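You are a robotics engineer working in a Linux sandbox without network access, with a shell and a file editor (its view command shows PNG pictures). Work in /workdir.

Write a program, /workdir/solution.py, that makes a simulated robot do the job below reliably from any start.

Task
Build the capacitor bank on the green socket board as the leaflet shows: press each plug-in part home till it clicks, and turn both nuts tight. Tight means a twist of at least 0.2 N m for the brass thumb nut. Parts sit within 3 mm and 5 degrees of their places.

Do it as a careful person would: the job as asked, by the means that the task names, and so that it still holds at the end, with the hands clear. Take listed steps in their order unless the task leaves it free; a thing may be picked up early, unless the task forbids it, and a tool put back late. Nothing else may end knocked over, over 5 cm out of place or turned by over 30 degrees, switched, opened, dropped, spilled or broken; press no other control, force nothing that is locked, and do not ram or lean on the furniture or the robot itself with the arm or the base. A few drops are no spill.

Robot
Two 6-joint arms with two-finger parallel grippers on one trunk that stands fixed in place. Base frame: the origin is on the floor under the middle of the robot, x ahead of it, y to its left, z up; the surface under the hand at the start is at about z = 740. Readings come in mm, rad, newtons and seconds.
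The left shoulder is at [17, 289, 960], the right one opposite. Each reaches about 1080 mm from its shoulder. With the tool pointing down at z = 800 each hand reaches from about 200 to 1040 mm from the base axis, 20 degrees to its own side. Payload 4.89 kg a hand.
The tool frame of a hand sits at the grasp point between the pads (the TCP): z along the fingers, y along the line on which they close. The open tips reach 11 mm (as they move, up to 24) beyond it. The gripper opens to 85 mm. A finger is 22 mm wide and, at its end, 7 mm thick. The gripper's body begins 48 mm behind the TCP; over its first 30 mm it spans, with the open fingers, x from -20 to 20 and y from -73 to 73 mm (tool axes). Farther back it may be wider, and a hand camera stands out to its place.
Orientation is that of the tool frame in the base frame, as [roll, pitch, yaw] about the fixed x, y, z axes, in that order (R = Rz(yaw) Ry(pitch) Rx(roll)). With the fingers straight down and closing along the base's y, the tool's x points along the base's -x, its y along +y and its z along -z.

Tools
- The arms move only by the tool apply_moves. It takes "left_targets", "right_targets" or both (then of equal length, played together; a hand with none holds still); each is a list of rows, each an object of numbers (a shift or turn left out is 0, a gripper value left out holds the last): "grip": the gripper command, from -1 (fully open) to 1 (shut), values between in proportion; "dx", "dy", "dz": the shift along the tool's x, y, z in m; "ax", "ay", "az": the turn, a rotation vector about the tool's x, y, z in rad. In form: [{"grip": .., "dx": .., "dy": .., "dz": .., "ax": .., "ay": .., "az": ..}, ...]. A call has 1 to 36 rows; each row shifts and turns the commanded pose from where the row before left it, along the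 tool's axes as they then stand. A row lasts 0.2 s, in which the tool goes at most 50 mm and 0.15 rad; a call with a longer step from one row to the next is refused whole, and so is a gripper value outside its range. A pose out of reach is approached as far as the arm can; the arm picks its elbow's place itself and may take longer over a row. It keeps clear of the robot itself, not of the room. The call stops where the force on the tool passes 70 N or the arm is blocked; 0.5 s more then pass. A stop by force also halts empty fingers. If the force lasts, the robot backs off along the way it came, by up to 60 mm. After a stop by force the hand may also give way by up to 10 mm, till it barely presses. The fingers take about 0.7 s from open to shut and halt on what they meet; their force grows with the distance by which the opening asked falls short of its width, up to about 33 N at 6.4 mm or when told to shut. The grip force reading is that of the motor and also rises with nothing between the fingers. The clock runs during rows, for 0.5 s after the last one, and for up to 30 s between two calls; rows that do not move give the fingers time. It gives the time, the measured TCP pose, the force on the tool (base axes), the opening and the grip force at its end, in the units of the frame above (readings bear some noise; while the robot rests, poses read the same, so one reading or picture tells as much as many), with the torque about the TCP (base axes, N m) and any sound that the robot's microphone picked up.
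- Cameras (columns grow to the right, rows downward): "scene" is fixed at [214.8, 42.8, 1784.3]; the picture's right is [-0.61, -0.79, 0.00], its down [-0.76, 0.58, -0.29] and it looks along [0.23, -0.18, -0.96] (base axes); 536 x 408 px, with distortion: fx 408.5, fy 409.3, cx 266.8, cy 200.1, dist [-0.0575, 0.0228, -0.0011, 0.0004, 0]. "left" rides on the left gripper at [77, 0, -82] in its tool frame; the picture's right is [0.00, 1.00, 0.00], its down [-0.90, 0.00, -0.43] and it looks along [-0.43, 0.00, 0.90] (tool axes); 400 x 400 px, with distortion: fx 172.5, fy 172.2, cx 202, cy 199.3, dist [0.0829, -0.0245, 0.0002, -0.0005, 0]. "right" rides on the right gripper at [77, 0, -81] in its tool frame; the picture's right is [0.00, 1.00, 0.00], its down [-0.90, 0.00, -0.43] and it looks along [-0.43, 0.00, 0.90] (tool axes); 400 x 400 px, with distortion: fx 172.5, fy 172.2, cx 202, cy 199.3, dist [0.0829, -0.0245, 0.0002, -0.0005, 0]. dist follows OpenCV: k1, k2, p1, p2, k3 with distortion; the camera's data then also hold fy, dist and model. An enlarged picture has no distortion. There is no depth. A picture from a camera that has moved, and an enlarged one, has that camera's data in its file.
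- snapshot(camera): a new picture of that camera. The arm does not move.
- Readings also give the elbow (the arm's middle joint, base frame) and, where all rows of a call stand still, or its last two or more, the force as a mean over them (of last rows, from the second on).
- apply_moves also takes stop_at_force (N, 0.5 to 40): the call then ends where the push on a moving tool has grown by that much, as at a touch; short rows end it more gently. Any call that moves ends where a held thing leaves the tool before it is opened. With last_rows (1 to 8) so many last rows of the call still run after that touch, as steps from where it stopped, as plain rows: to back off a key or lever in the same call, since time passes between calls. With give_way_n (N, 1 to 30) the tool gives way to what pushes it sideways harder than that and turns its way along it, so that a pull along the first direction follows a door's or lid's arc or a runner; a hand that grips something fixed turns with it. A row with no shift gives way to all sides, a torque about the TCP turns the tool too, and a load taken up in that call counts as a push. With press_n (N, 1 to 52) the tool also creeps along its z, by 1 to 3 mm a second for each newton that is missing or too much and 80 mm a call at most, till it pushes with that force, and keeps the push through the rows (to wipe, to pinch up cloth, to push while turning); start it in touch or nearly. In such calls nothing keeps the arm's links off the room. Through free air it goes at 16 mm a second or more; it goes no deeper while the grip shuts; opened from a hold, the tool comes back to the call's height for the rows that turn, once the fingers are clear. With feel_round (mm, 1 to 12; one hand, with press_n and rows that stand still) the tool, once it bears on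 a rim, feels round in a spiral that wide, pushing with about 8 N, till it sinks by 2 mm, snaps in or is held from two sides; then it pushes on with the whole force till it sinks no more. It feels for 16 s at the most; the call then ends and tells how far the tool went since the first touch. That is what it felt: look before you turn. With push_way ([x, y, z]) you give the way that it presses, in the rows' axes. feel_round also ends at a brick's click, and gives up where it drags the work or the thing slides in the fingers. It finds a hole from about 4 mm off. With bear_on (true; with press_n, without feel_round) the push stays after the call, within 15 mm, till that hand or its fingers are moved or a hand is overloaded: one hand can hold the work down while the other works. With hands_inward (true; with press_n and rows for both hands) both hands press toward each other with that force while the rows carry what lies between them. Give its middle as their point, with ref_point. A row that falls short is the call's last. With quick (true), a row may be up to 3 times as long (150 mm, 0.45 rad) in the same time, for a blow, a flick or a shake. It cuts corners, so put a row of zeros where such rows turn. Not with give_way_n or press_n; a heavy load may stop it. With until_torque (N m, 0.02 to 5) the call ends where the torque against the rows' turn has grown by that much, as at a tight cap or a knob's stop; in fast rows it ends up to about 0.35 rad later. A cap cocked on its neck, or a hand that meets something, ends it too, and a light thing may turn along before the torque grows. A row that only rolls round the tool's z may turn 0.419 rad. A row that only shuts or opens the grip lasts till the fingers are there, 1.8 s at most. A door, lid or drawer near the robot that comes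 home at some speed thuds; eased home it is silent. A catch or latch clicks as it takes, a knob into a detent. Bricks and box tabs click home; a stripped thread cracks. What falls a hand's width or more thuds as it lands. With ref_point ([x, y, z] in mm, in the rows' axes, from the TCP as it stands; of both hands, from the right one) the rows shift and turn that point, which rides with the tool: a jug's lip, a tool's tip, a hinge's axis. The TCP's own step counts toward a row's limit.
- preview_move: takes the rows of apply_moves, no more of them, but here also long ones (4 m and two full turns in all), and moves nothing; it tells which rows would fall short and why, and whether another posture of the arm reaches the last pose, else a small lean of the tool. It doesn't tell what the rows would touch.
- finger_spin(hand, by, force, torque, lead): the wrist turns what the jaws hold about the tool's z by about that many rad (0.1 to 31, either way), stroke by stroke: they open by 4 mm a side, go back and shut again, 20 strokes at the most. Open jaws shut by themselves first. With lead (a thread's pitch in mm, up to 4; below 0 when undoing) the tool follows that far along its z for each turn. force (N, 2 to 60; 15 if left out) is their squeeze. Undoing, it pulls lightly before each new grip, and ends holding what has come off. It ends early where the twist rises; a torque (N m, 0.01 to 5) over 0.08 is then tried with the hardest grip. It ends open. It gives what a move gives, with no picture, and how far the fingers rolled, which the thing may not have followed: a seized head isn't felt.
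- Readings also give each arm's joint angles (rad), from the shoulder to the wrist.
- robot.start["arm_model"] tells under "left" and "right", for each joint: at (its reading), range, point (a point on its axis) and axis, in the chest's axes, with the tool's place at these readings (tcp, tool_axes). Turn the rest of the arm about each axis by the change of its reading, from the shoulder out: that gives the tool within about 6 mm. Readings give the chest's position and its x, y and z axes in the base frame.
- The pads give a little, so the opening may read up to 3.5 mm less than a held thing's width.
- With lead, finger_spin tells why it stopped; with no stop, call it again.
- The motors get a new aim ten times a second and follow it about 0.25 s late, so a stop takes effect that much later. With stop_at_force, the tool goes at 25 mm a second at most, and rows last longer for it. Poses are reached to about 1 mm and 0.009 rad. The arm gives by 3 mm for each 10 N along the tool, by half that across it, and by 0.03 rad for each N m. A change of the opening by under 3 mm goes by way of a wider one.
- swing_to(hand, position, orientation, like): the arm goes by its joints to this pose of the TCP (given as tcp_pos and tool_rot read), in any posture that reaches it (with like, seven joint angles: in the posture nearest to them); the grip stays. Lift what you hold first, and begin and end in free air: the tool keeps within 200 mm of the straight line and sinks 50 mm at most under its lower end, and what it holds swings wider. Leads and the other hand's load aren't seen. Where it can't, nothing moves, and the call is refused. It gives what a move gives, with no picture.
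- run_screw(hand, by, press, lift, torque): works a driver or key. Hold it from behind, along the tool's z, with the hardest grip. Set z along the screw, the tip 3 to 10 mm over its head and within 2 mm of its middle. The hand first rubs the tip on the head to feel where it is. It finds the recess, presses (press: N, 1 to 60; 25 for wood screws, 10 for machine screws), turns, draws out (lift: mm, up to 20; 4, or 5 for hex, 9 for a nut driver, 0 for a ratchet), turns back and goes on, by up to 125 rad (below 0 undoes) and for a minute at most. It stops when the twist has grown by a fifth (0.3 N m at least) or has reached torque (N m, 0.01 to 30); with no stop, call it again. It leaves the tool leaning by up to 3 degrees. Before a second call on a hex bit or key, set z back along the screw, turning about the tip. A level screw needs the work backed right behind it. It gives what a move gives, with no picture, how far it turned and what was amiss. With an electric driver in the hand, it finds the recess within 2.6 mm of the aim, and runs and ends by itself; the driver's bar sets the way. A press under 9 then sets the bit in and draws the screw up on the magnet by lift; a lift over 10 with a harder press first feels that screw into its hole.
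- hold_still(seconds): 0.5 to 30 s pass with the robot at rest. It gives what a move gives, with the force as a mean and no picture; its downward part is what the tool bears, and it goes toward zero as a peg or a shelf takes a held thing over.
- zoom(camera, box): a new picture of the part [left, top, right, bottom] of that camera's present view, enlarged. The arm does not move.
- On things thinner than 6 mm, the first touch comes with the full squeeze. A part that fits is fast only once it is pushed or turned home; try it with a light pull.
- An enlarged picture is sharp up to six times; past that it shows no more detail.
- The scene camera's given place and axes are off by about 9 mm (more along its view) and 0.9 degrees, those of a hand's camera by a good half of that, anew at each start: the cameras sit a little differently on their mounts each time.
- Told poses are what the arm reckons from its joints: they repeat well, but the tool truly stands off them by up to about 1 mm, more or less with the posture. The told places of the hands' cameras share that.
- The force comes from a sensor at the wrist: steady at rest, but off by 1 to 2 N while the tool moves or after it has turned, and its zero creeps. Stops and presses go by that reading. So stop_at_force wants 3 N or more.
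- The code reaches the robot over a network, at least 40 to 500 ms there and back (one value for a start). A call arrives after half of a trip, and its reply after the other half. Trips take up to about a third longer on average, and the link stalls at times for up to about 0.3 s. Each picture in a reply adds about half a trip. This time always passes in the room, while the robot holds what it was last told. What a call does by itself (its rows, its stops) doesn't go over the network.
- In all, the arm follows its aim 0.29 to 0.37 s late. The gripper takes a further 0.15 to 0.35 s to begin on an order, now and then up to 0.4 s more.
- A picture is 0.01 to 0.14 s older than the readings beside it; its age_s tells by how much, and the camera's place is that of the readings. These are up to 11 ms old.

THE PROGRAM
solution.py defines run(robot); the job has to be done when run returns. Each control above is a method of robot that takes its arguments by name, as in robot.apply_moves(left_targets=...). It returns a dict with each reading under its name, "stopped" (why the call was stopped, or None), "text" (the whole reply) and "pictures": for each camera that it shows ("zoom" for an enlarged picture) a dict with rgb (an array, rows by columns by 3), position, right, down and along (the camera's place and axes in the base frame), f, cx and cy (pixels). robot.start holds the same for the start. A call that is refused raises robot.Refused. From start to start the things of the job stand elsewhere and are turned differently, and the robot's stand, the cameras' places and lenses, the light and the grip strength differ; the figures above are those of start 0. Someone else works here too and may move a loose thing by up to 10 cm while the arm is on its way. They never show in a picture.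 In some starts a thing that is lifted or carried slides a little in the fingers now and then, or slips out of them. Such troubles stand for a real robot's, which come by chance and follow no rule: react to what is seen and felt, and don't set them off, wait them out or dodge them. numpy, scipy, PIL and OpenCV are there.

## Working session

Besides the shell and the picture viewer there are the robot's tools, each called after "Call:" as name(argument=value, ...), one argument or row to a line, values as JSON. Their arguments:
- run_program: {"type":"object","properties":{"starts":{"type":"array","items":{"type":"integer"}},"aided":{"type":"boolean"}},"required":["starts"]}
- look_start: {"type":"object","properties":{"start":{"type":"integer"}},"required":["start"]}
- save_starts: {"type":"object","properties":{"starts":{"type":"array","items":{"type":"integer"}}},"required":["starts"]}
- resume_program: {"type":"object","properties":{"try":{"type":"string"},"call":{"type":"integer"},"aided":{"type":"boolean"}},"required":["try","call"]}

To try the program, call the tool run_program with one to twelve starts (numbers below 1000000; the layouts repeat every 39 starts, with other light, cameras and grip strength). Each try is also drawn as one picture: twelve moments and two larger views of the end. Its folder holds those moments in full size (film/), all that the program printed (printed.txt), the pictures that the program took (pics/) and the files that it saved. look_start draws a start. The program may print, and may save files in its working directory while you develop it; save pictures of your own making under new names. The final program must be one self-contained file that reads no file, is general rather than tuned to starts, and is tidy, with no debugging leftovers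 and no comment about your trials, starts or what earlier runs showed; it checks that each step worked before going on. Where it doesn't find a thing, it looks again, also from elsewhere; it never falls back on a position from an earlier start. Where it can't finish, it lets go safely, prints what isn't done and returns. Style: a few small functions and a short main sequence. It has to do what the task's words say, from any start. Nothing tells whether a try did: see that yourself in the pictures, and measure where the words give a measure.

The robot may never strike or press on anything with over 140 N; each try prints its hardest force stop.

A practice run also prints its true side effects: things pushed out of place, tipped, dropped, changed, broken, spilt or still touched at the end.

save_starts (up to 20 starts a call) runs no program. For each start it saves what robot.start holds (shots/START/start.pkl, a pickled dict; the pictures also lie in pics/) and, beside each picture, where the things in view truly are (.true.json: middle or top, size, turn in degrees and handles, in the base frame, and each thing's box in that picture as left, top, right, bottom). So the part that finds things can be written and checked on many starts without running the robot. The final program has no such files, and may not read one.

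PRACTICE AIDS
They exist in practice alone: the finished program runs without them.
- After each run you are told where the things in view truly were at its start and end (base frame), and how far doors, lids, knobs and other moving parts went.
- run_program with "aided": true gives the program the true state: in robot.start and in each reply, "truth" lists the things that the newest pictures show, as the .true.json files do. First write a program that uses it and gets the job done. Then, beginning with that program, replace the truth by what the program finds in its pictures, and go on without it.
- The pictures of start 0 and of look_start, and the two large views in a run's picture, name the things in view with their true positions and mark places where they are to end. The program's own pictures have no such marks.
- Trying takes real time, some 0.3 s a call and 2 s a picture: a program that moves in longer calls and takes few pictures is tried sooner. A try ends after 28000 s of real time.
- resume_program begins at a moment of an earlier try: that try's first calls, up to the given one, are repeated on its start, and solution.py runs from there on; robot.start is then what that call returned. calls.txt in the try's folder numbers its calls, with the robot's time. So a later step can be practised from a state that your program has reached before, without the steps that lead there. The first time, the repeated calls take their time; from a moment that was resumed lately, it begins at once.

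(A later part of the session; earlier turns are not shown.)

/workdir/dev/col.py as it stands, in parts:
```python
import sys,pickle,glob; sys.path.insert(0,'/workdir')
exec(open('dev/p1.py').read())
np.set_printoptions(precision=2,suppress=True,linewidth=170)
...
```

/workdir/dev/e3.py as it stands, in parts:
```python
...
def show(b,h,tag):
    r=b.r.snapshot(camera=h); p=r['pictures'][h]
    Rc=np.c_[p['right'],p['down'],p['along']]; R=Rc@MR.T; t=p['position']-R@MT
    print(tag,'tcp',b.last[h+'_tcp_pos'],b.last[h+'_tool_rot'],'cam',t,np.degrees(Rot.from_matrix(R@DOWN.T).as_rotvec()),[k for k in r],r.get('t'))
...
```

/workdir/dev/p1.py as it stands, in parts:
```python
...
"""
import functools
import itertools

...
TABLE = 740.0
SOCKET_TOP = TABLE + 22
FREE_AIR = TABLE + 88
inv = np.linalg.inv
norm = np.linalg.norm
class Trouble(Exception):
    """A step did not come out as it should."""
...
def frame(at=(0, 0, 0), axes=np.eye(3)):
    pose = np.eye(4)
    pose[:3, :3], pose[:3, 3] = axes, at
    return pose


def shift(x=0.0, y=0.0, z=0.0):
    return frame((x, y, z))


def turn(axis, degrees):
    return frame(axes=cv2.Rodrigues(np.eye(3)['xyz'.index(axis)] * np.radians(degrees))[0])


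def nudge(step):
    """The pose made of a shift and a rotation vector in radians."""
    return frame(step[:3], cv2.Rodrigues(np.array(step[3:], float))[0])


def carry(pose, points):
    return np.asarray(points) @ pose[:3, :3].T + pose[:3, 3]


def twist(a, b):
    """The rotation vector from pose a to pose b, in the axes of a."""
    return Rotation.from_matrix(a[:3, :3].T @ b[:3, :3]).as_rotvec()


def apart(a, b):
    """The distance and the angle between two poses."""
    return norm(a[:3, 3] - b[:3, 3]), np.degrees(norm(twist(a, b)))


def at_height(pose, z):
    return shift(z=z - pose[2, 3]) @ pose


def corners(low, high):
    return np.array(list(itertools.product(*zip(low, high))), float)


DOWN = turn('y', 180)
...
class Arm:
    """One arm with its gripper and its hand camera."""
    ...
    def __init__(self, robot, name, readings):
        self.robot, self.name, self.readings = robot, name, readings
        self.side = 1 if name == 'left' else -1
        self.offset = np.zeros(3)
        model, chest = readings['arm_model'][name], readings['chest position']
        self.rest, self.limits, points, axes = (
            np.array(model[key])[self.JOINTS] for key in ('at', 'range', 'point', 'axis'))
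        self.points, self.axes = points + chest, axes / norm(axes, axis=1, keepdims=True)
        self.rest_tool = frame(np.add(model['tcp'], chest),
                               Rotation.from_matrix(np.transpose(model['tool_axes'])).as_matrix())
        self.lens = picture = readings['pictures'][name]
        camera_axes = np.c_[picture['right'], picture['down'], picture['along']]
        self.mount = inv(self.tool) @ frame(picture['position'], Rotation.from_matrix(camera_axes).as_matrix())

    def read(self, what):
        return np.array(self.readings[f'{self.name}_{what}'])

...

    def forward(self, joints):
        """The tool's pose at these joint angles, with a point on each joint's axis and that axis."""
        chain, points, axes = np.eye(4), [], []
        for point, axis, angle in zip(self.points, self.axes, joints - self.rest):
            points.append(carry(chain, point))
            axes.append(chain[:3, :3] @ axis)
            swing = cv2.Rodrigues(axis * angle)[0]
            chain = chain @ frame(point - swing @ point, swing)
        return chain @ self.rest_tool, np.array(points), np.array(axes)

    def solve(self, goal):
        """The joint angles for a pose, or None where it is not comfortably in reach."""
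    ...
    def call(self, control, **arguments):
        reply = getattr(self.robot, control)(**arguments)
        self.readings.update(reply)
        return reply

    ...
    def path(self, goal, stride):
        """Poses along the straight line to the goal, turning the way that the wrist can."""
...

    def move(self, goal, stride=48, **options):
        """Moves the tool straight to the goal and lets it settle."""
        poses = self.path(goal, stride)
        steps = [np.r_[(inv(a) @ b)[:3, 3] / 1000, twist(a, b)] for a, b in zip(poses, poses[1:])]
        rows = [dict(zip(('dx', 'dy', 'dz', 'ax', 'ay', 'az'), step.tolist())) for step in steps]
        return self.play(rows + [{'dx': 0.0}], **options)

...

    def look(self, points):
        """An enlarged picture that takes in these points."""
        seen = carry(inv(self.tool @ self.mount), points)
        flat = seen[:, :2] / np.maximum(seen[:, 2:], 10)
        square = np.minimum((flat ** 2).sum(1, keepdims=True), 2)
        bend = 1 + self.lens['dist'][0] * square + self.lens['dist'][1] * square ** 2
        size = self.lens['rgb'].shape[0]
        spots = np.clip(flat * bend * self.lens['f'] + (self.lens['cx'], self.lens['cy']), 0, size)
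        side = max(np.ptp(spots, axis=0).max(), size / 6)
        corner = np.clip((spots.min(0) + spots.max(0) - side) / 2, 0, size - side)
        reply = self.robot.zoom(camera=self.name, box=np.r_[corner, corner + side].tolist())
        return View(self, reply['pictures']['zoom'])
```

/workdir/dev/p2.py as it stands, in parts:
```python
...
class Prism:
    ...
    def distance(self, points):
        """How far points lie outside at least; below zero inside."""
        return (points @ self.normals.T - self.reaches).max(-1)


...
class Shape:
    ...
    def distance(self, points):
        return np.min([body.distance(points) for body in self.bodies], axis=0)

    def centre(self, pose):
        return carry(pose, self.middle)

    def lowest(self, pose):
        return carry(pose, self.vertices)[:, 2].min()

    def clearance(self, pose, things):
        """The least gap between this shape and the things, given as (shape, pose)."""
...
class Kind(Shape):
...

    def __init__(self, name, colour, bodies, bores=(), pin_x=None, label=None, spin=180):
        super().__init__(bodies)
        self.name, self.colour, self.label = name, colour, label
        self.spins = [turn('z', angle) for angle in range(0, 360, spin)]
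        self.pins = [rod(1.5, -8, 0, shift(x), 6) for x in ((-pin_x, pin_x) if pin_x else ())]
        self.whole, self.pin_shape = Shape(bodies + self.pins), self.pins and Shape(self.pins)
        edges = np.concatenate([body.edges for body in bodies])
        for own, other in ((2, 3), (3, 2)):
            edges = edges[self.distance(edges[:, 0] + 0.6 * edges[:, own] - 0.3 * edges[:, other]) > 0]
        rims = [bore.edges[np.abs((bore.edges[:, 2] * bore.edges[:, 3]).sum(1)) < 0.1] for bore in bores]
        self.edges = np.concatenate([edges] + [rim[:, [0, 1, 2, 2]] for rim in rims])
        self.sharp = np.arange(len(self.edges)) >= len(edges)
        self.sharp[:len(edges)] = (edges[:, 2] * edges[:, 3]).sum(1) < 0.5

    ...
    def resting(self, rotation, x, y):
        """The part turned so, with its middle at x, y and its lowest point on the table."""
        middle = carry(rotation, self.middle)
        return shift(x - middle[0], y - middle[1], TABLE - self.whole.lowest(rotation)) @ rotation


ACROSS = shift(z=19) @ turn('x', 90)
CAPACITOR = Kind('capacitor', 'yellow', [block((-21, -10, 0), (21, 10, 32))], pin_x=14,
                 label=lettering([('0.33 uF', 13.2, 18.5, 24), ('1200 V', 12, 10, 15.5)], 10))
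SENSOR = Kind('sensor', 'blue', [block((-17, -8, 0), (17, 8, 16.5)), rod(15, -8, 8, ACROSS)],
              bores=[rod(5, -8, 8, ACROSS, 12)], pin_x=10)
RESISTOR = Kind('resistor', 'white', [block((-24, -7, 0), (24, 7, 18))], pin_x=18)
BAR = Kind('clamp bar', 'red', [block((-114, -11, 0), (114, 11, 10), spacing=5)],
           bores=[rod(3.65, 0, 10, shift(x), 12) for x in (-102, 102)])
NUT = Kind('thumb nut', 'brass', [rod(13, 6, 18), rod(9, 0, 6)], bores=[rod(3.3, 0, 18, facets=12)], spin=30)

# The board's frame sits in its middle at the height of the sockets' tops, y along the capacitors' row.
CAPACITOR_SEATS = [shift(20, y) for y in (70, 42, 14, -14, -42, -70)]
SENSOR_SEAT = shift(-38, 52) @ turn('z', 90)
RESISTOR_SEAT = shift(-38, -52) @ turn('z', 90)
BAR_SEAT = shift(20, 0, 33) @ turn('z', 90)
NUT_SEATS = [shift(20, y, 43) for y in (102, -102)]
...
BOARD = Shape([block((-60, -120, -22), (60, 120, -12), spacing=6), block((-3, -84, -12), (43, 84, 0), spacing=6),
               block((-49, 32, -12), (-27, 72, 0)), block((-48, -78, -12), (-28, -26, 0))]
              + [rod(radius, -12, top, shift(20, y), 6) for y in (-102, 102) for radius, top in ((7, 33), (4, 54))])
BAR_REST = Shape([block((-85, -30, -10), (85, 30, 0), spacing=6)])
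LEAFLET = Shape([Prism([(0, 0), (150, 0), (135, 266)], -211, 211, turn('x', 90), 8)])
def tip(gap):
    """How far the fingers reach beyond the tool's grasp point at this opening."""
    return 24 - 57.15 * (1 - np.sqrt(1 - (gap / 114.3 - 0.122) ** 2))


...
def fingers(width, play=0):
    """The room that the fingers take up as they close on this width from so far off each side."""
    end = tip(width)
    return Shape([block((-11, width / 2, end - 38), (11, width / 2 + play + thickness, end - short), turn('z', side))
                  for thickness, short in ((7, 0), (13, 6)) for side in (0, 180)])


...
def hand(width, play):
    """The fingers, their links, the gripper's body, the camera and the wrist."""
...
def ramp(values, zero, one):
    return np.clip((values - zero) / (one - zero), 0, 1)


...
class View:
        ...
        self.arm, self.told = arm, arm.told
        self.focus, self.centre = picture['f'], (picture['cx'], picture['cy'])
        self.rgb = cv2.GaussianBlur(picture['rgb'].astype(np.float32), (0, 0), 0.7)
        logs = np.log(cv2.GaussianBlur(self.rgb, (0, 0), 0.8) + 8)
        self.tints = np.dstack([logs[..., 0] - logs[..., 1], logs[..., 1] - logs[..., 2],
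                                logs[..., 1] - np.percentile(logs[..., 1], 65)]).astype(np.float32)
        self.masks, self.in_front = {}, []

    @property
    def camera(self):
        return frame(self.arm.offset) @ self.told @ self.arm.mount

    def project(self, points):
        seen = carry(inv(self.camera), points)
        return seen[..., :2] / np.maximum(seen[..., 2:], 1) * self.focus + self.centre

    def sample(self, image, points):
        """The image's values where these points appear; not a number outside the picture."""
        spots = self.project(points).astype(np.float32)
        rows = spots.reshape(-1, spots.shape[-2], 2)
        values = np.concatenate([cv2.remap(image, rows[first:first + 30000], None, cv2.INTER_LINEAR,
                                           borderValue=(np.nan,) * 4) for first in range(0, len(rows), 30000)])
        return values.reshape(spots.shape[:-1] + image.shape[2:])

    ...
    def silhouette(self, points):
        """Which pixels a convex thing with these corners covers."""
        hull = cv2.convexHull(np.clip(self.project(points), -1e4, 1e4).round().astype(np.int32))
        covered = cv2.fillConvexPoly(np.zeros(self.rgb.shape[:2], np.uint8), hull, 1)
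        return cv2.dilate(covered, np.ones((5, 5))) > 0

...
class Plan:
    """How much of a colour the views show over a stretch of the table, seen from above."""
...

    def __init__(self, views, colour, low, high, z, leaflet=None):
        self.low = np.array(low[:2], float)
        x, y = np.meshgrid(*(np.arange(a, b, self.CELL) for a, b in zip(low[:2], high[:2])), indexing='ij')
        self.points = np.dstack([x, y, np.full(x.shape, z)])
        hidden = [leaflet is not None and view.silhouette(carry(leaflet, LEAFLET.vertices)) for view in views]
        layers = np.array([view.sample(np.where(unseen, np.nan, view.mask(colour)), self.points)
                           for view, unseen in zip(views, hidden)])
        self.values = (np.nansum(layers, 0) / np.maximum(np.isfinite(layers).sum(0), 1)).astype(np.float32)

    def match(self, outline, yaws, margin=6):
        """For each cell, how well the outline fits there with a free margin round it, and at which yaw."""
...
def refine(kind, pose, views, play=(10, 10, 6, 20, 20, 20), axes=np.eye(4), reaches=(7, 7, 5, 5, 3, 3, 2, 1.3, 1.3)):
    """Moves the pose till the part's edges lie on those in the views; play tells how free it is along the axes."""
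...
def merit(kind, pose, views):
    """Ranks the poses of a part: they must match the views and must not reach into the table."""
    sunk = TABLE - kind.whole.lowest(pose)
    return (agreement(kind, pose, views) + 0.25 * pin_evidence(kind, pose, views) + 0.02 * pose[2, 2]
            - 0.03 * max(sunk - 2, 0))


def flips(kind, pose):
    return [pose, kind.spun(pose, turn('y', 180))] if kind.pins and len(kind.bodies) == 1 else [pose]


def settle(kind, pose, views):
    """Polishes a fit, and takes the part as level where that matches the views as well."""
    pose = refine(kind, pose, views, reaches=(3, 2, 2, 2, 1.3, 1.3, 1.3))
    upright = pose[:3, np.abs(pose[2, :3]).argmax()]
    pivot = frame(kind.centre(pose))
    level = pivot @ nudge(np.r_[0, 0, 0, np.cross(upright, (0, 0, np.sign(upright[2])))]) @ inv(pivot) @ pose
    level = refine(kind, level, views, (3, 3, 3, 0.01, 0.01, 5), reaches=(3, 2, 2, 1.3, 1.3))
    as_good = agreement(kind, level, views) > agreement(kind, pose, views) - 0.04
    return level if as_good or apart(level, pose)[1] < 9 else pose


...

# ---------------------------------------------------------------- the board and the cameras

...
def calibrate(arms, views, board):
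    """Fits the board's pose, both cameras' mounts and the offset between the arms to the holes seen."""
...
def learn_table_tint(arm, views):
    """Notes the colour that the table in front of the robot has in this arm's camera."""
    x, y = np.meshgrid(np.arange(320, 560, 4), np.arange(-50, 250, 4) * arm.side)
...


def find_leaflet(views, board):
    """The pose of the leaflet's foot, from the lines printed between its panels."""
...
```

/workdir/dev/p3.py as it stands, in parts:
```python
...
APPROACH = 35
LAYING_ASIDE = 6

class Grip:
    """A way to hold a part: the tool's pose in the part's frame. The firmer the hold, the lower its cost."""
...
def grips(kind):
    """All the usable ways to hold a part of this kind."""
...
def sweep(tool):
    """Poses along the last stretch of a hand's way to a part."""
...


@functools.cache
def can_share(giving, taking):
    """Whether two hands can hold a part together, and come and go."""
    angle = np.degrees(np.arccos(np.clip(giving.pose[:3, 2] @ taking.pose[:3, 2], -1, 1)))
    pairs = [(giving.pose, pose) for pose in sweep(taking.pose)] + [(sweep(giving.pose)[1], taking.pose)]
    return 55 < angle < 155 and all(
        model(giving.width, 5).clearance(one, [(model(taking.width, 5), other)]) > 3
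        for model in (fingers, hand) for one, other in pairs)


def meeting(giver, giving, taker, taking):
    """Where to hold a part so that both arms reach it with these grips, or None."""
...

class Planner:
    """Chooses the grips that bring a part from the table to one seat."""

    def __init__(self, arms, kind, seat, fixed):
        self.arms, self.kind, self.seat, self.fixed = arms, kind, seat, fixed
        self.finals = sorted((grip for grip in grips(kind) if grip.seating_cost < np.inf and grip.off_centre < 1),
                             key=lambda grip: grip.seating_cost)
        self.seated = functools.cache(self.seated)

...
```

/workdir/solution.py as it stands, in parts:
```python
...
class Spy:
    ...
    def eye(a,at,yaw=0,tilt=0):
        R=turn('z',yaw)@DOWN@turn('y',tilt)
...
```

```bash
cd /workdir; python - <<'E'
s=open('dev/p1.py').read()
s=s.replace("FREE_AIR = TABLE + 88","FREE_AIR = TABLE + 94")
s=s.replace("import functools\n","import collections\nimport functools\n")
s=s.replace("        self.offset = np.zeros(3)\n","        self.offset, self.load = np.zeros(3), None\n")
a=s.index("    def move(self"); b=s.index("    def look(self")
s=s[:a]+'''    def slide(self, goal, stride, **options):
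        poses = self.path(goal, stride)
        steps = [np.r_[(inv(a) @ b)[:3, 3] / 1000, twist(a, b)] for a, b in zip(poses, poses[1:])]
        rows = [dict(zip(('dx', 'dy', 'dz', 'ax', 'ay', 'az'), step.tolist())) for step in steps]
        return self.play(rows + [{'dx': 0.0}], **options)

    def move(self, goal, stride=48):
        """Moves the tool straight to the goal, through free space."""
        if max(apart(self.tool, goal)) > 0.5:
            stopped = self.slide(goal, stride)['stopped']
            if stopped or max(apart(self.tool, goal)) > 6:
                raise Trouble(f'the {self.name} hand did not get through: {stopped}')

    def feel(self, goal, force=7):
        """Moves the tool gently towards the goal and tells whether it got there without touching anything."""
        return not self.slide(goal, 5, stop_at_force=force)['stopped']

    def press(self, force, **options):
        """Pushes straight down."""
        return self.play([{'dx': 0.0}] * 2, press_n=force, push_way=(-self.tool[2, :3]).tolist(), **options)

    def open(self, gap):
        self.play([{'grip': max(-1.0, 1 - gap / 42.7)}])
        self.load = None

    def shut(self):
        self.play([{'grip': 1.0}])

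    def holds(self, width):
        return abs(self.read('grip_width') - width) < 3

    def parts(self, tool):
        """The hand and what it carries, as (shape, pose), with the tool placed so."""
        load = [(self.load.kind.whole, tool @ inv(self.load.pose))] if self.load else []
        return [(hand(round(float(self.read('grip_width'))), 0), tool)] + load

    def aloft(self, tool):
        """The tool's pose raised as far as it takes to pass over the board and the parts."""
        return shift(z=max(0, FREE_AIR - min(shape.lowest(pose) for shape, pose in self.parts(tool)))) @ tool

    def eye_at(self, point, yaw=0, tilt=0):
        """The tool's pose that puts the camera at this point."""
        return frame(point) @ turn('z', yaw) @ DOWN @ turn('y', tilt) @ frame(-self.mount[:3, 3])

'''+s[b:]
open('dev/p1.py','w').write(s)

s=open('dev/p2.py').read()
s=s.replace("z, leaflet=None):","z, things=()):")
s=s.replace('''        hidden = [leaflet is not None and view.silhouette(carry(leaflet, LEAFLET.vertices)) for view in views]
        layers = np.array([view.sample(np.where(unseen, np.nan, view.mask(colour)), self.points)
                           for view, unseen in zip(views, hidden)])
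''','''        masks = [view.mask(colour).copy() for view in views]
        for (shape, pose), (view, mask) in itertools.product(things, zip(views, masks)):
            if shape is LEAFLET:
                mask[view.silhouette(carry(pose, shape.vertices))] = np.nan
        layers = np.array([view.sample(mask, self.points) for view, mask in zip(views, masks)])
''')
a=s.index("def settle("); b=s.index("# ---------------------------------------------------------------- the board and")
s=s[:a]+'''def levelled(kind, pose):
    """The pose turned about the part's middle till its lowest face is level."""
    upright = pose[:3, np.abs(pose[2, :3]).argmax()]
    axis = np.cross(upright, (0, 0, np.sign(upright[2])))
    pivot = frame(kind.centre(pose))
    return pivot @ nudge(np.r_[0, 0, 0, axis / np.sinc(np.arcsin(norm(axis)) / np.pi)]) @ inv(pivot) @ pose


def settle(kind, pose, views):
    """Polishes a fit, and takes the part as level where that matches the views as well."""
    pose = refine(kind, pose, views, reaches=(3, 2, 2, 2, 1.3, 1.3, 1.3))
    level = refine(kind, levelled(kind, pose), views, (3, 3, 3, 0.01, 0.01, 5), reaches=(3, 2, 2, 1.3, 1.3))
    as_good = agreement(kind, level, views) > agreement(kind, pose, views) - 0.04
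    return level if as_good or apart(level, pose)[1] < 9 else pose


def likeness(kind, pose, views):
    """From 0 to 1, how surely the views show such a part there. A nut must also show its dark bore."""
    score = agreement(kind, pose, views)
    if kind is NUT:
        face = 18 if pose[2, 2] > 0 else 0
        points = carry(pose, [(0, 0, face), (7, 0, face), (-7, 0, face), (0, 7, face), (0, -7, face)])
        shades = np.array([view.sample(view.rgb, points)[:, 0] for view in views])
        score *= 0.7 + 0.3 * np.nan_to_num(ramp(shades[:, 0] / shades[:, 1:].min(1), 0.9, 0.6)).max()
    return score


def within(point, things):
    return any(shape.distance(carry(inv(pose), point)) < 2 for shape, pose in things)


def find_parts(kind, views, low, high, things):
    """The parts of this kind on a stretch of the table, apart from the things known already."""
    margin = kind.size.max() / 2 + 16
    plan = Plan(views, kind.colour, low - margin, high + margin, TABLE + 16, things)
    tilts = [turn('x', a) for a in ((0, 90) if kind is BAR else (0, 55, 90, 125, 180))]
    tilts += [] if kind in (BAR, NUT) else [turn('y', 90)]
    yaws = np.arange(0, 180, 3) if kind is BAR else np.arange(0, 360, 15)
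    matches = [plan.match(carry(tilt, kind.vertices - kind.middle), yaws) for tilt in tilts]
    overall = np.max([scores for scores, _ in matches], axis=0)
    inside = ((plan.points[..., :2] > low) & (plan.points[..., :2] < high)).all(2)
    peaks = np.argwhere((overall == ndimage.maximum_filter(overall, 9)) & (overall > 0.3) & inside)
    peaks = [(i, j) for i, j in peaks if not within(plan.points[i, j], things)]
    found = []
    for i, j in sorted(peaks, key=lambda cell: -overall[cell])[:16]:
        near = [view for view in views if np.isfinite(view.sample(view.rgb, plan.points[i, j][None])).all()]
        window = np.s_[max(i - 3, 0):i + 4, max(j - 3, 0):j + 4]
        poses = []
        for tilt, (scores, turns) in zip(tilts, matches):
            cell = np.unravel_index(scores[window].argmax(), scores[window].shape)
            for flip in (0,) if kind is BAR else (0, 180):
                seed = kind.resting(turn('z', turns[window][cell] + flip) @ tilt, *plan.points[window][cell][:2])
                poses += flips(kind, refine(kind, seed, near))
        pose = settle(kind, max(poses, key=lambda pose: merit(kind, pose, near)), near)
        found.append(Part(kind, pose, likeness(kind, pose, near)))
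    distinct = []
    for part in sorted(found, key=lambda part: -part.score):
        if part.score > 0.5 and not within(part.centre, things + [other.thing for other in distinct]):
            distinct.append(part)
    return distinct


'''+s[b:]
s=s.replace('''ACROSS = shift''','''class Part:
    """A loose part, with how surely it was seen."""

    def __init__(self, kind, pose, score):
        self.kind, self.pose, self.score = kind, pose, score
        self.centre, self.thing = kind.centre(pose), (kind.whole, pose)


ACROSS = shift''')
s=s.replace("pin_x=None, label=None, spin=180):","pin_x=None, label=None, spin=180, entry=9):")
s=s.replace("self.name, self.colour, self.label = name, colour, label","self.name, self.colour, self.label, self.entry = name, colour, label, entry")
s=s.replace("for x in (-102, 102)])\nNUT","for x in (-102, 102)], entry=21)\nNUT").replace("spin=30)","spin=30, entry=11)")
open('dev/p2.py','w').write(s)

s=open('dev/p3.py').read()
s=s[:s.index("class Planner:")]+'''class Surroundings:
    """The room round a loose part: the things known to be there, and what fresh views show to be free."""

    def __init__(self, part, things, views):
        self.part, self.things, self.views = part, things, views
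        self.floors = [view.floor(things + [part.thing]) for view in views]

    def admit(self, shape, pose, margin):
        points = carry(pose, shape.skin)
        points = points[points[:, 2] < TABLE + 77]
        points = points[self.part.kind.distance(carry(inv(self.part.pose), points)) > 3.4]
        seen_free = not len(points) or np.any([view.sample(floor, points) < points[:, 2] - 1
                                               for view, floor in zip(self.views, self.floors)], axis=0).all()
        return seen_free and shape.clearance(shift(z=margin - 1) @ pose, self.things) > margin


Route = collections.namedtuple('Route', 'cost grip meeting')
Pick = collections.namedtuple('Pick', 'cost arm grip play part views')


class Planner:
    """Chooses the grips that bring a part from the table to one seat."""

    def __init__(self, arms, kind, seat, fixed):
        self.arms, self.kind, self.seat, self.fixed = arms, kind, seat, fixed
        self.finals = sorted((grip for grip in grips(kind) if grip.seating_cost < np.inf and grip.off_centre < 1),
                             key=lambda grip: grip.seating_cost)
        self.route = functools.cache(self.route)

    def other(self, arm):
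        return self.arms[arm is self.arms[0]]

    def seated(self, arm, grip):
        """The tool's pose when the part, held so, is in its seat; None where that cannot be."""
        if grip.seating_cost < np.inf:
            tools = [self.seat @ spin @ grip.pose for spin in self.kind.spins]
            for tool in sorted(tools, key=lambda tool: apart(tool, DOWN)[1] + apart(tool, arm.tool)[1] / 2):
                room = hand(grip.width, 4).clearance(shift(z=2) @ tool, self.fixed)
                if room > 3 and arm.solve(tool) is not None:
                    return tool
        return None

    def route(self, arm, grip):
        """How to go on with a part held so: with this grip, with the other hand's, or by laying it aside."""
        taker = self.other(arm)
        best = Route(self.finals[0].seating_cost + 5, None, None)
        if grip.seating_cost < best.cost and self.seated(arm, grip) is not None:
            best = Route(grip.seating_cost, grip, None)
        for final in self.finals:
            cost = final.seating_cost + HANDOVER
            if cost < best.cost and can_share(grip, final) and self.seated(taker, final) is not None:
                pose = meeting(arm, grip, taker, final)
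                if pose is not None:
                    return Route(cost, final, pose)
        return best

    def pick(self, room):
        """The best way to lift a part, or None if it is hemmed in."""
        part, options, best = room.part, [], None
        if self.kind.whole.clearance(shift(z=8) @ part.pose, room.things) < -2:
            return None
        for grip in grips(self.kind):
            tool = part.pose @ grip.pose
            if tool[2, 2] < -0.75 and fingers(grip.width, 4).lowest(tool) > TABLE + 2:
                cost = grip.cost + np.arccos(min(-tool[2, 2], 1)) * 2.5 + apart(tool, DOWN)[1] / 600
                onward = min(grip.seating_cost, self.finals[0].seating_cost + HANDOVER)
                options += [(cost + extra, onward, grip, play, margin)
                            for extra, play, margin in ((0, 7, 5), (0.5, 5, 3), (1.2, 3.5, 1.2))]
        for cost, onward, grip, play, margin in sorted(options, key=lambda option: option[0] + option[1]):
            if best and cost + onward > best.cost:
                break
            tool = part.pose @ grip.pose
            if all(room.admit(hand(grip.width, play), pose, margin) for pose in sweep(tool)):
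                for arm in self.arms:
                    if all(arm.solve(pose) is not None for pose in (tool, shift(z=110) @ tool)):
                        total = cost + max(0, -arm.side * tool[1, 3]) / 300 + self.route(arm, grip).cost
                        if not best or total < best.cost:
                            best = Pick(total, arm, grip, play, part, room.views)
        return best

    def drag(self, room):
        """An arm, a pose for its shut fingertips on a hemmed-in part, and a shift that draws the part clear."""
        part, ways = room.part, []
        for heading in range(0, 360, 20):
            way = turn('z', heading)[:3, 0]
            poses = [frame(way * length + (0, 0, 4)) @ part.pose for length in (10, 20, 30, 40)]
            inward = way[:2] @ ((self.seat[0, 3] - 150, self.seat[1, 3]) - part.centre[:2])
            if inward > 0 and all(room.admit(self.kind, pose, -1) for pose in poses):
                ways.append((self.kind.clearance(poses[-1], room.things), way * 40))
        top = (*part.centre[:2], carry(part.pose, self.kind.vertices)[:, 2].max())
        for _, way in sorted(ways, key=lambda option: -option[0]):
            for tilt, yaw, arm in itertools.product((0, -15, 15, -30), range(0, 360, 30), self.arms):
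                tool = frame(top) @ turn('z', yaw) @ DOWN @ turn('y', tilt) @ shift(z=-tip(0))
                poses = [frame(way * share + (0, 0, 4)) @ tool for share in (0, 0.5, 1)]
                if all(room.admit(hand(0, 0), pose, 3) and arm.solve(pose) is not None for pose in poses):
                    return arm, tool, frame(way)
        return None
'''
s=s.replace("LAYING_ASIDE = 6","HANDOVER = 1.5")
open('dev/p3.py','w').write(s)
E
cat > dev/p4.py <<'E'


# ---------------------------------------------------------------- the bench

def square(centre, half):
    return np.array(centre) + corners((-half, -half, 0), (half, half, 0))


class Bench:
    """The arms, and what they have seen of the things on the table."""

    def __init__(self, robot):
        readings = dict(robot.start)
        self.arms = [Arm(robot, name, readings) for name in ('left', 'right')]
        self.board, self.leaflet, self.rest = None, None, None
        self.built, self.loose, self.views = [], [], []
        self.stations = itertools.cycle([(-30, 265), (-75, 180), (-10, 340)])

    @property
    def fixed(self):
        furniture = [(BOARD, self.board), (LEAFLET, self.leaflet), (BAR_REST, self.rest)]
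        return [thing for thing in furniture if thing[1] is not None] + self.built

    def clear_of_leaflet(self, arm, tools):
        return self.leaflet is None or all(shape.clearance(pose, [(LEAFLET, self.leaflet)]) > 12
                                           for tool in tools for shape, pose in arm.parts(tool))

    def travel(self, arm, goal):
        """Takes the hand up into free air and round the leaflet, to the goal or to right above it."""
        arm.move(arm.aloft(arm.tool))
        goal = arm.aloft(goal)
        if not self.clear_of_leaflet(arm, arm.path(goal, 30)):
            for pose in (arm.tool, goal):
                too_near = max(0, carry(inv(self.leaflet), pose[:3, 3])[0] + 120)
                arm.move(frame(-too_near * self.leaflet[:3, 0]) @ pose)
        arm.move(goal)

    def park(self, arm):
        self.travel(arm, shift(450, arm.side * 400, TABLE + 260) @ DOWN)

    def make_way(self, arm):
        self.park(self.arms[arm is self.arms[0]])

    def survey(self):
        """Takes pictures of the whole table, each time from other places."""
        (back, out), self.views = next(self.stations), []
        for arm in self.arms:
            arm.open(85)
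        for x, arm in itertools.product((770, 455), self.arms):
            self.travel(arm, arm.eye_at((x + back, arm.side * out, TABLE + 420)))
            self.views += [arm.look(square((x, arm.side * y, TABLE), 185)) for y in (115, 390)]

    def find_board(self):
        """Finds the board and the leaflet, and calibrates the cameras on the board's holes."""
        self.survey()
        for arm in self.arms:
            learn_table_tint(arm, self.views)
        plan = Plan(self.views, 'green', (300, -400), (900, 400), TABLE + 10)
        rough, score = plan.best(60, 120, np.arange(-30, 31, 2), 10)
        if score < 0.3:
            raise Trouble('the board does not show')
        rough, views = at_height(rough, SOCKET_TOP), []
        for arm in self.arms:
            self.make_way(arm)
            side = arm.side
            for offset, yaw, tilt in (((-70, 0, 300), 0, 0), ((-30, side * 70, 210), 0, 0), ((0, -90, 215), 85, 0),
                                      ((0, 90, 215), -85, 0), ((0, side * 170, 190), -side * 90, -35)):
                self.travel(arm, arm.eye_at(rough[:3, 3] + offset, yaw, tilt))
                views.append(arm.look(carry(rough, corners((-48, -82, 0), (45, 82, 0)))))
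        self.board = calibrate(self.arms, views, rough)
        self.review()

    def review(self):
        """Works out from the last survey where the leaflet and the loose parts are."""
        self.leaflet = find_leaflet(self.views, self.board)
        middle = self.board[:2, 3]
        self.take_stock(self.views, middle + (-340, -480), middle + (260, 350), KINDS)

    def take_stock(self, views, low, high, kinds):
        """Replaces what was known of the loose parts on this stretch by what the views show."""
        self.loose = [part for part in self.loose if part.kind not in kinds
                      or (part.centre[:2] < low).any() or (part.centre[:2] > high).any()]
        for kind in kinds:
            sure = [part.thing for part in self.loose if part.score > SURE]
            self.loose += find_parts(kind, views, low, high, self.fixed + sure)

    def others(self, part):
        return [other.thing for other in self.loose if other is not part and other.score > SURE]

    def look_at(self, arm, point, half, offset):
        """A picture of a spot, from this offset across the tool."""
        for yaw, flip in itertools.product((0, -90, 90, -135, 135), (1, -1)):
            way = carry(turn('z', arm.side * yaw), np.multiply(offset, (1, arm.side * flip, 1)))
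            tool = arm.eye_at(point + way, arm.side * yaw)
            if arm.solve(tool) is not None and self.clear_of_leaflet(arm, [tool]):
                self.travel(arm, tool)
                return arm.look(square(point, half))
        raise Trouble(f'no view of {point.round()}')

    def inspect(self, rough):
        """Looks closely at where a part was seen. Returns the room round each part of its kind there."""
        kind, point = rough.kind, np.r_[rough.centre[:2], TABLE + 12]
        arm = self.arms[int(point[1] < self.board[1, 3] / 2)]
        self.make_way(arm)
        views = [self.look_at(arm, point, 140 if kind is BAR else 115, offset)
                 for offset in ((-10, 0, 235), (-55, 115, 225))]
        self.take_stock(views, point[:2] - 80, point[:2] + 80, KINDS if kind is BAR else KINDS[1:])
        near = [part for part in self.loose if part.kind is kind and norm(part.centre[:2] - point[:2]) < 55]
        self.loose = [part for part in self.loose if part not in near or part.score > SURE]
        near = [part for part in near if part.score > SURE]
        if kind is BAR and near and kind.lowest(near[0].pose) > TABLE + 7:
            self.rest = at_height(near[0].pose, TABLE + 10)
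        return [Surroundings(part, self.fixed + self.others(part), views) for part in near]

    def candidates(self, kind):
        """The loose parts of a kind, the surest and the freest first."""
        def promise(part):
            return min(part.score, 0.85) * 200 + kind.clearance(part.pose, self.others(part)) + part.score
        return sorted((part for part in self.loose if part.kind is kind), key=promise, reverse=True)

    def free_spot(self, near):
        """A bare spot on the table in front of the board."""
        middle = self.board[:2, 3]
        plan = Plan(self.views, 'table', middle + (-280, -330), middle + (-50, 300), TABLE)
        bare = plan.values > 0.5
        for shape, pose in self.fixed + [part.thing for part in self.loose]:
            bare &= shape.distance(carry(inv(pose), plan.points + (0, 0, 9))) > 0
        room = ndimage.distance_transform_edt(np.pad(ndimage.binary_closing(bare), 1))[1:-1, 1:-1] * plan.CELL
        merits = np.minimum(room, 75) - norm(plan.points[..., :2] - near[:2], axis=2) / 40
        return plan.points[np.unravel_index(merits.argmax(), merits.shape)]


# ---------------------------------------------------------------- handling one part

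class Job(Planner):
    """Brings one part from the table to its seat."""

    def __init__(self, bench, kind, seat):
        super().__init__(bench.arms, kind, bench.board @ seat, bench.fixed)
        self.bench = bench

    def choose(self):
        """Finds a part that can be lifted; failing that, draws one clear or surveys the table anew."""
        hemmed_in = []
        for rough in self.bench.candidates(self.kind)[:6]:
            rooms = self.bench.inspect(rough)
            picks = [pick for pick in map(self.pick, rooms) if pick]
            if picks:
                return min(picks, key=lambda pick: pick.cost)
            hemmed_in += rooms
        for room in hemmed_in:
            plan = self.drag(room)
            if plan:
                self.draw_clear(room.part, *plan)
                raise Trouble(f'a {self.kind.name} was hemmed in and had to be drawn clear')
        self.bench.survey()
        self.bench.review()
        raise Trouble(f'no {self.kind.name} could be lifted')

    def draw_clear(self, part, arm, tool, way):
        self.bench.make_way(arm)
        arm.shut()
        self.bench.travel(arm, tool)
        if not arm.feel(shift(z=-6) @ tool, 4):
            arm.slide(way @ arm.tool, 2, press_n=8, push_way=(-arm.tool[2, :3]).tolist())
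        arm.move(arm.aloft(arm.tool))
        arm.open(85)
        self.bench.loose = [Part(self.kind, way @ part.pose, part.score) if other is part else other
                            for other in self.bench.loose]

    def close_in(self, arm, tool):
        if not arm.feel(tool):
            arm.move(tool @ shift(z=-APPROACH))
            raise Trouble(f'the {arm.name} hand touched something on its way to the {self.kind.name}')

    def pick_up(self):
        """Lifts a part off the table and returns the arm that holds it."""
        _, arm, grip, play, part, views = self.choose()
        kind, gap = self.kind, grip.width + 2 * play
        self.bench.make_way(arm)
        arm.open(gap)
        ready = part.pose @ grip.pose @ shift(z=-APPROACH)
        self.bench.travel(arm, ready)
        if not arm.feel(ready):
            raise Trouble(f'something is in the way above the {kind.name}')
        view = arm.look(self.region(part.pose))
        view.in_front = [(fingers(round(gap)), arm.tool)]
        pose = refine(kind, part.pose, views + [view], (2, 2, 2, 1, 1, 3), reaches=(3, 2, 2, 1.3, 1.3))
        if agreement(kind, pose, [view]) < 0.5:
            raise Trouble(f'the {kind.name} is no longer where it was')
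        tool = pose @ grip.pose
        self.close_in(arm, shift(z=max(0, TABLE + 2 - fingers(grip.width).lowest(tool))) @ tool)
        arm.shut()
        if not arm.holds(grip.width):
            arm.open(gap)
            raise Trouble(f'the fingers did not close properly on the {kind.name}')
        arm.load = grip
        self.bench.loose.remove(part)
        arm.move(shift(z=15) @ arm.tool, 5)
        arm.move(arm.aloft(arm.tool), 20)
        self.measure(arm)
        return arm

    def region(self, pose):
        return carry(pose, self.kind.middle + corners(-self.kind.size / 2 - 12, self.kind.size / 2 + 12))

    def measure(self, arm, *watchers):
        """Sees how the part really sits in the fingers, and returns its pose."""
        kind, expected = self.kind, arm.tool @ inv(arm.load.pose)
        if not arm.holds(arm.load.width):
            raise Trouble(f'the {kind.name} has slipped')
        views = [looker.look(self.region(expected)) for looker in (arm, *watchers)]
        for view in views:
            view.in_front = [(looker.parts(looker.tool)[0][0].fingers, looker.tool) for looker in (arm, *watchers)]
        pivot = frame(kind.centre(expected), arm.tool[:3, :3])
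        tilt = 4 if kind is BAR else 20
        seeds = [pivot @ shift(x, 0, z) @ turn('y', angle) @ inv(pivot) @ expected
                 for x, z, angle in itertools.product((0, -7, 7), (0, 7), (0, -tilt, tilt))]
        fits = [refine(kind, seed, views, (8, 0.3, 8, 0.5, 20, 0.5), arm.tool, (5, 4, 3, 3, 2, 2, 1.3, 1, 1, 1))
                for seed in seeds]
        pose = max(fits, key=lambda fit: agreement(kind, fit, views) - sum(apart(fit, expected)) / 300)
        if agreement(kind, pose, views) < 0.45:
            raise Trouble(f'the {kind.name} does not show clearly in the fingers')
        arm.load = Grip(kind, inv(pose) @ arm.tool)
        return pose

    def hand_over(self, giver, route):
        """Passes the part to the other hand, unless it has shifted too far. Returns the arm that holds it."""
        taker, grip = self.other(giver), route.grip
        self.bench.travel(giver, route.meeting @ giver.load.pose)
        taker.open(grip.width + 11)
        ready = giver.tool @ inv(giver.load.pose) @ grip.pose
        self.bench.travel(taker, ready @ shift(z=-90))
        taker.move(ready @ shift(z=-APPROACH - 10), 20)
        tool = self.measure(giver, taker) @ grip.pose
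        leaving = taker
        if can_share(giver.load, grip, 0) and apart(tool, ready)[1] < 15:
            taker.move(tool @ shift(z=-APPROACH))
            self.close_in(taker, tool)
            taker.shut()
            if taker.holds(grip.width):
                taker.load, leaving = grip, giver
            leaving.open(max(leaving.read('grip_width'), (leaving.load or grip).width) + 10)
        leaving.move(leaving.tool @ shift(z=-APPROACH - 10), 10)
        self.measure(self.other(leaving), leaving)
        leaving.move(leaving.tool @ shift(z=-45))
        self.bench.park(leaving)
        return self.other(leaving)

    def lay_aside(self, arm):
        """Sets the part down on a bare spot, or the bar on its rest."""
        kind, grip = self.kind, arm.load
        pose = levelled(kind, arm.tool @ inv(grip.pose))
        if kind is BAR and self.bench.rest is not None:
            pose = min((self.bench.rest @ spin for spin in kind.spins), key=lambda rest: apart(rest, pose)[1])
        else:
            pose = kind.resting(pose, *self.bench.free_spot(pose[:3, 3])[:2])
        self.bench.make_way(arm)
        self.bench.travel(arm, pose @ grip.pose)
        arm.feel(shift(z=-5) @ pose @ grip.pose, 4)
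        arm.open(grip.width + 14)
        self.bench.loose.append(Part(kind, pose, 1.0))
        arm.move(arm.aloft(arm.tool), 20)

    def set_in(self, arm):
        """Lowers the part on to its seat and presses it home. Tells whether it went in."""
        kind = self.kind
        self.bench.travel(arm, self.seated(arm, arm.load))
        self.measure(arm)
        tool = self.seated(arm, arm.load)
        if tool is None:
            return False
        arm.move(arm.aloft(tool))
        if arm.feel(shift(z=kind.entry + 2) @ tool):
            reply = arm.press(16 if kind.pins else 9, feel_round=4 if kind.pins else 3)
            across, high = norm((arm.tool - tool)[:2, 3]), (arm.tool - tool)[2, 3]
            if kind.pins and 'snap' not in str(reply.get('heard')) and high < 6:
                reply = arm.press(28)
            if kind.pins:
                went_in = 'snap' in str(reply.get('heard'))
            else:
                went_in = across < 4 and high < (9.7 if kind is NUT else 3)
            if went_in:
                return True
        arm.move(arm.aloft(arm.tool), 10)
        return False

    def tighten(self, arm):
        """Runs the nut down its stud till it resists the torque, and tries it once more."""
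        stops = 0
        for _ in range(8):
            reply = arm.call('finger_spin', hand=arm.name, by=31, lead=1, torque=0.3)
            arm.load = None
            stops = stops + 1 if 'torque' in str(reply['stopped']) else 0
            if stops == 2:
                return
        raise Trouble('the thumb nut does not get tight')

    def let_go(self, arm, width):
        """Leaves the part in its seat and checks that it sits there."""
        arm.open(width + 9)
        arm.move(shift(z=APPROACH) @ arm.tool, 12)
        view = arm.look(self.region(self.seat))
        view.in_front = [(fingers(width + 9), arm.tool)]
        pose = refine(self.kind, self.seat, [view], (1, 1, 3, 2, 2, 2), reaches=(3, 3, 2, 1.3, 1.3))
        if agreement(self.kind, pose, [view]) < 0.4 or apart(pose, self.seat)[0] > 3:
            raise Trouble(f'the {self.kind.name} is not in its seat')

    def attempt(self):
        arm = self.pick_up()
        for _ in range(6):
            route = self.route(arm, arm.load)
            if route.meeting is not None:
                arm = self.hand_over(arm, route)
            elif route.grip is None:
                break
            elif self.set_in(arm):
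                width = arm.load.width
                if self.kind is NUT:
                    self.tighten(arm)
                return self.let_go(arm, width)
        raise Trouble(f'the {self.kind.name} needs a better grip')

    def recover(self):
        """Empties both hands safely."""
        for arm in self.arms:
            if arm.load and arm.read('grip_width') > 8:
                self.lay_aside(arm)
            elif arm.load:
                arm.open(60)

    def do(self):
        for _ in range(8):
            try:
                self.attempt()
                self.bench.built.append((self.kind, self.seat))
                return
            except Trouble as trouble:
                print(f'Trying again: {trouble}.')
                self.recover()
        raise Trouble(f'the {self.kind.name} could not be fitted')


STEPS = ([(CAPACITOR, seat) for seat in CAPACITOR_SEATS] + [(SENSOR, SENSOR_SEAT), (RESISTOR, RESISTOR_SEAT),
         (BAR, BAR_SEAT)] + [(NUT, seat) for seat in NUT_SEATS])


def run(robot):
    bench = Bench(robot)
    try:
        bench.find_board()
        for kind, seat in STEPS:
            Job(bench, kind, seat).do()
    except Trouble as trouble:
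        print(f'Stopped: {trouble}.')
    for arm in bench.arms:
        bench.park(arm)
    left = [kind.name for kind, _ in STEPS[len(bench.built):]]
    print('Not fitted: ' + ', '.join(left) if left else 'The capacitor bank is built.')
E
python - <<'E'
s=open('/workdir/dev/p2.py').read()
s=s.replace("\n# The board's frame","KINDS = [BAR, CAPACITOR, SENSOR, NUT, RESISTOR]\nSURE = 0.72\n\n# The board's frame")
open('/workdir/dev/p2.py','w').write(s)
s=open('/workdir/dev/p3.py').read()
s=s.replace("def can_share(giving, taking):","def can_share(giving, taking, margin=3):").replace("other)]) > 3\n","other)]) > margin\n")
open('/workdir/dev/p3.py','w').write(s)
s=open('/workdir/dev/p4.py').read()
s=s.replace("(looker.parts(looker.tool)[0][0].fingers, looker.tool)","(fingers(looker.gap), looker.tool)").replace("(fingers(round(gap)), arm.tool)","(fingers(arm.gap), arm.tool)").replace("(fingers(width + 9), arm.tool)","(fingers(arm.gap), arm.tool)")
s=s.replace("max(leaving.read('grip_width'), (leaving.load or grip).width) + 10","(leaving.load or grip).width + 10").replace("arm.read('grip_width') > 8","arm.gap > 8")
open('/workdir/dev/p4.py','w').write(s)
s=open('/workdir/dev/p1.py').read()
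s=s.replace("hand(round(float(self.read('grip_width'))), 0)","hand(self.gap, 0)").replace("abs(self.read('grip_width') - width) < 3","abs(self.gap - width) <= 3")
s=s.replace("    def forward(",'''    @property
    def gap(self):
        return round(float(self.read('grip_width')))

    def forward(''')
open('/workdir/dev/p1.py','w').write(s)
E
cat > dev/dbg.py <<'E'


# ================= DEV ONLY
import pickle, time, traceback
_f=open('log.txt','w'); _S={'truth':None,'t':0,'n':0}; _M=[]
def L(*a): print('%5.0f #%d'%(_S['t'],_S['n']),*a,file=_f,flush=True)
np.set_printoptions(precision=1,suppress=True,linewidth=200)
class _Spy:
    def __init__(s,r): s.r=r; s.start=r.start; s.Refused=r.Refused
    def __getattr__(s,n):
        def f(**k):
            r=getattr(s.r,n)(**k); _S['n']+=1; _S['t']=r.get('t',_S['t'])
            if n=='zoom': _S['truth']=r.get('truth'); _S['pic']=r['pictures']['zoom']
            if r.get('stopped') or r.get('heard') or 'feel_round' in k or n=='finger_spin':
                h=k.get('hand') or ('left' if 'left_targets' in k else 'right')
                L('  CALL',n,h[0],{a:b for a,b in k.items() if 'targets' not in a and a not in('push_way','hand')},'stop:',r.get('stopped'),'heard:',r.get('heard'),'tcp',r.get(h+'_tcp_pos'),'F',r.get(h+'_force'),[l for l in r['text'].split('\n') if 'rolled' in l or 'felt' in l or 'sank' in l])
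            return r
        return f
def _truth(kind,pose):
    tr=_S['truth']; tr=tr['things'] if isinstance(tr,dict) else tr
    c=kind.whole.centre(pose); c=c+(0 if not kind.pins else 0)
    T=[t for t in tr or [] if kind.name in t['name']]
    if not T: return ''
    t=min(T,key=lambda t:norm(t['centre']-c))
    if norm(t['centre']-c)>25: return ''
    return 'err %s tilt %.1f/%s'%(c-t['centre'],np.degrees(np.arccos(np.clip(pose[2,2],-1,1))),t.get('tilt'))
def _desc(g):
    m=carry(inv(g.pose),g.kind.middle); return 'w%d lean%.1f u%.1f d%.1f a%d'%(g.width,g.lean,m[0],tip(g.width)-m[2],g.area)
_look=Arm.look; _V=[]
def _look2(s,p):
    v=_look(s,p); v.raw=dict(_S['pic']); _V.append(v); return v
Arm.look=_look2
def _keep(tag,kind,pose,views,**k):
    _M.append(dict(tag=tag,t=_S['t'],kind=kind.name,pose=pose,truth=_S['truth'],views=[dict(pic=v.raw,camera=v.camera,tint=v.arm.table_tint,arm=v.arm.name,tool=frame(v.arm.offset)@v.told,front=[(round(2*sh.bodies[0].vertices[:,1].min()),p) for sh,p in v.in_front]) for v in views],**k))
def _wrap(cls,name,after):
    old=getattr(cls,name)
    def new(s,*a,**k):
        n0=len(_V); before=[x.load for x in s.arms]
        try: r=old(s,*a,**k)
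        except Trouble as e:
            if not getattr(e,'told',0): L('TROUBLE in',name,e); e.told=1
            if name=='measure' and _V[n0:]: _keep('lost',s.kind,a[0].tool@inv(a[0].load.pose),_V[n0:])
            raise
        after(s,r,a,_V[n0:],before); return r
    setattr(cls,name,new)
def _m(s,r,a,V,b):
    old=b[s.arms.index(a[0])]; exp=a[0].tool@inv(old.pose); d=inv(a[0].tool)@r@inv(exp)@a[0].tool
    L(' measure',a[0].name[0],len(V),_desc(a[0].load),'moved',a[0].tool[:3,:3].T@(s.kind.centre(r)-s.kind.centre(exp)),'%.1f'%np.degrees(twist(np.eye(4),d)[1]),'ag %.2f'%agreement(s.kind,r,V),'gap %.1f'%a[0].read('grip_width'),_truth(s.kind,r))
    _keep('measure',s.kind,r,V,expected=exp)
_wrap(Job,'measure',_m)
def _c(s,r,a,V,b):
    ro=s.route(r.arm,r.grip); t=r.part.pose@r.grip.pose
    L('PICK',s.kind.name,r.part.centre,'sc %.2f'%r.part.score,r.arm.name[0],_desc(r.grip),'tilt %.0f play'%np.degrees(np.arccos(min(1,-t[2,2]))),r.play,'c%.1f'%r.cost,'->',('aside' if ro.grip is None else 'direct' if ro.meeting is None else _desc(ro.grip)))
_wrap(Job,'choose',_c)
def _i(s,r,a,V,b):
    L(' inspect',a[0].kind.name,a[0].centre,'%.2f'%a[0].score,[(x.part.centre.round().tolist(),round(float(x.part.score),2),_truth(x.part.kind,x.part.pose)) for x in r])
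    _keep('inspect',a[0].kind,r[0].part.pose if r else a[0].pose,V)
_wrap(Bench,'inspect',_i)
_wrap(Bench,'review',lambda s,r,a,V,b:L('STOCK board',s.board[:3,3],'leaflet',s.leaflet[:2,3],[(p.kind.name.split()[-1][:3],*p.centre[:2].round().astype(int).tolist(),round(float(p.score),2)) for p in s.loose]))
def _s(s,r,a,V,b): L(' set_in',r,'at',(a[0].tool@inv(a[0].load.pose)-s.seat)[:3,3])
_wrap(Job,'set_in',_s)
for _n in ('hand_over','lay_aside','draw_clear','pick_up','tighten','let_go','attempt'): _wrap(Job,_n,lambda s,r,a,V,b,_n=_n:L(' done',_n) if _n not in('pick_up','attempt','let_go') else None)
_ag=agreement
def agreement(kind,pose,views):
    r=_ag(kind,pose,views); import sys; who=sys._getframe(1).f_code.co_name
    if who in('pick_up','let_go'):
        loc=sys._getframe(1).f_locals; ref=loc['part'].pose if who=='pick_up' else loc['self'].seat
        L(' ',who,'ag %.2f'%r,'moved',kind.centre(pose)-kind.centre(ref),'%.1f'%apart(pose,ref)[1],_truth(kind,pose)); _keep(who,kind,pose,views)
    return r
_run=run
def run(robot):
    t=time.time()
    try: _run(_Spy(robot))
    except Exception: L(traceback.format_exc()); print(traceback.format_exc()[-600:])
    pickle.dump(_M,open('m.pkl','wb')); L('END real %.0f'%(time.time()-t))
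E
cat > dev/mk.sh <<'E'
#!/bin/bash
cd /workdir; cat dev/p1.py dev/p2.py dev/p3.py dev/p4.py "$@" > solution.py; python -m py_compile solution.py; wc -l solution.py
E
chmod +x dev/mk.sh; dev/mk.sh dev/dbg.py; python -m pyflakes solution.py 2>&1 | head
```

```text
1388 solution.py
python3.13: No module named pyflakes
```

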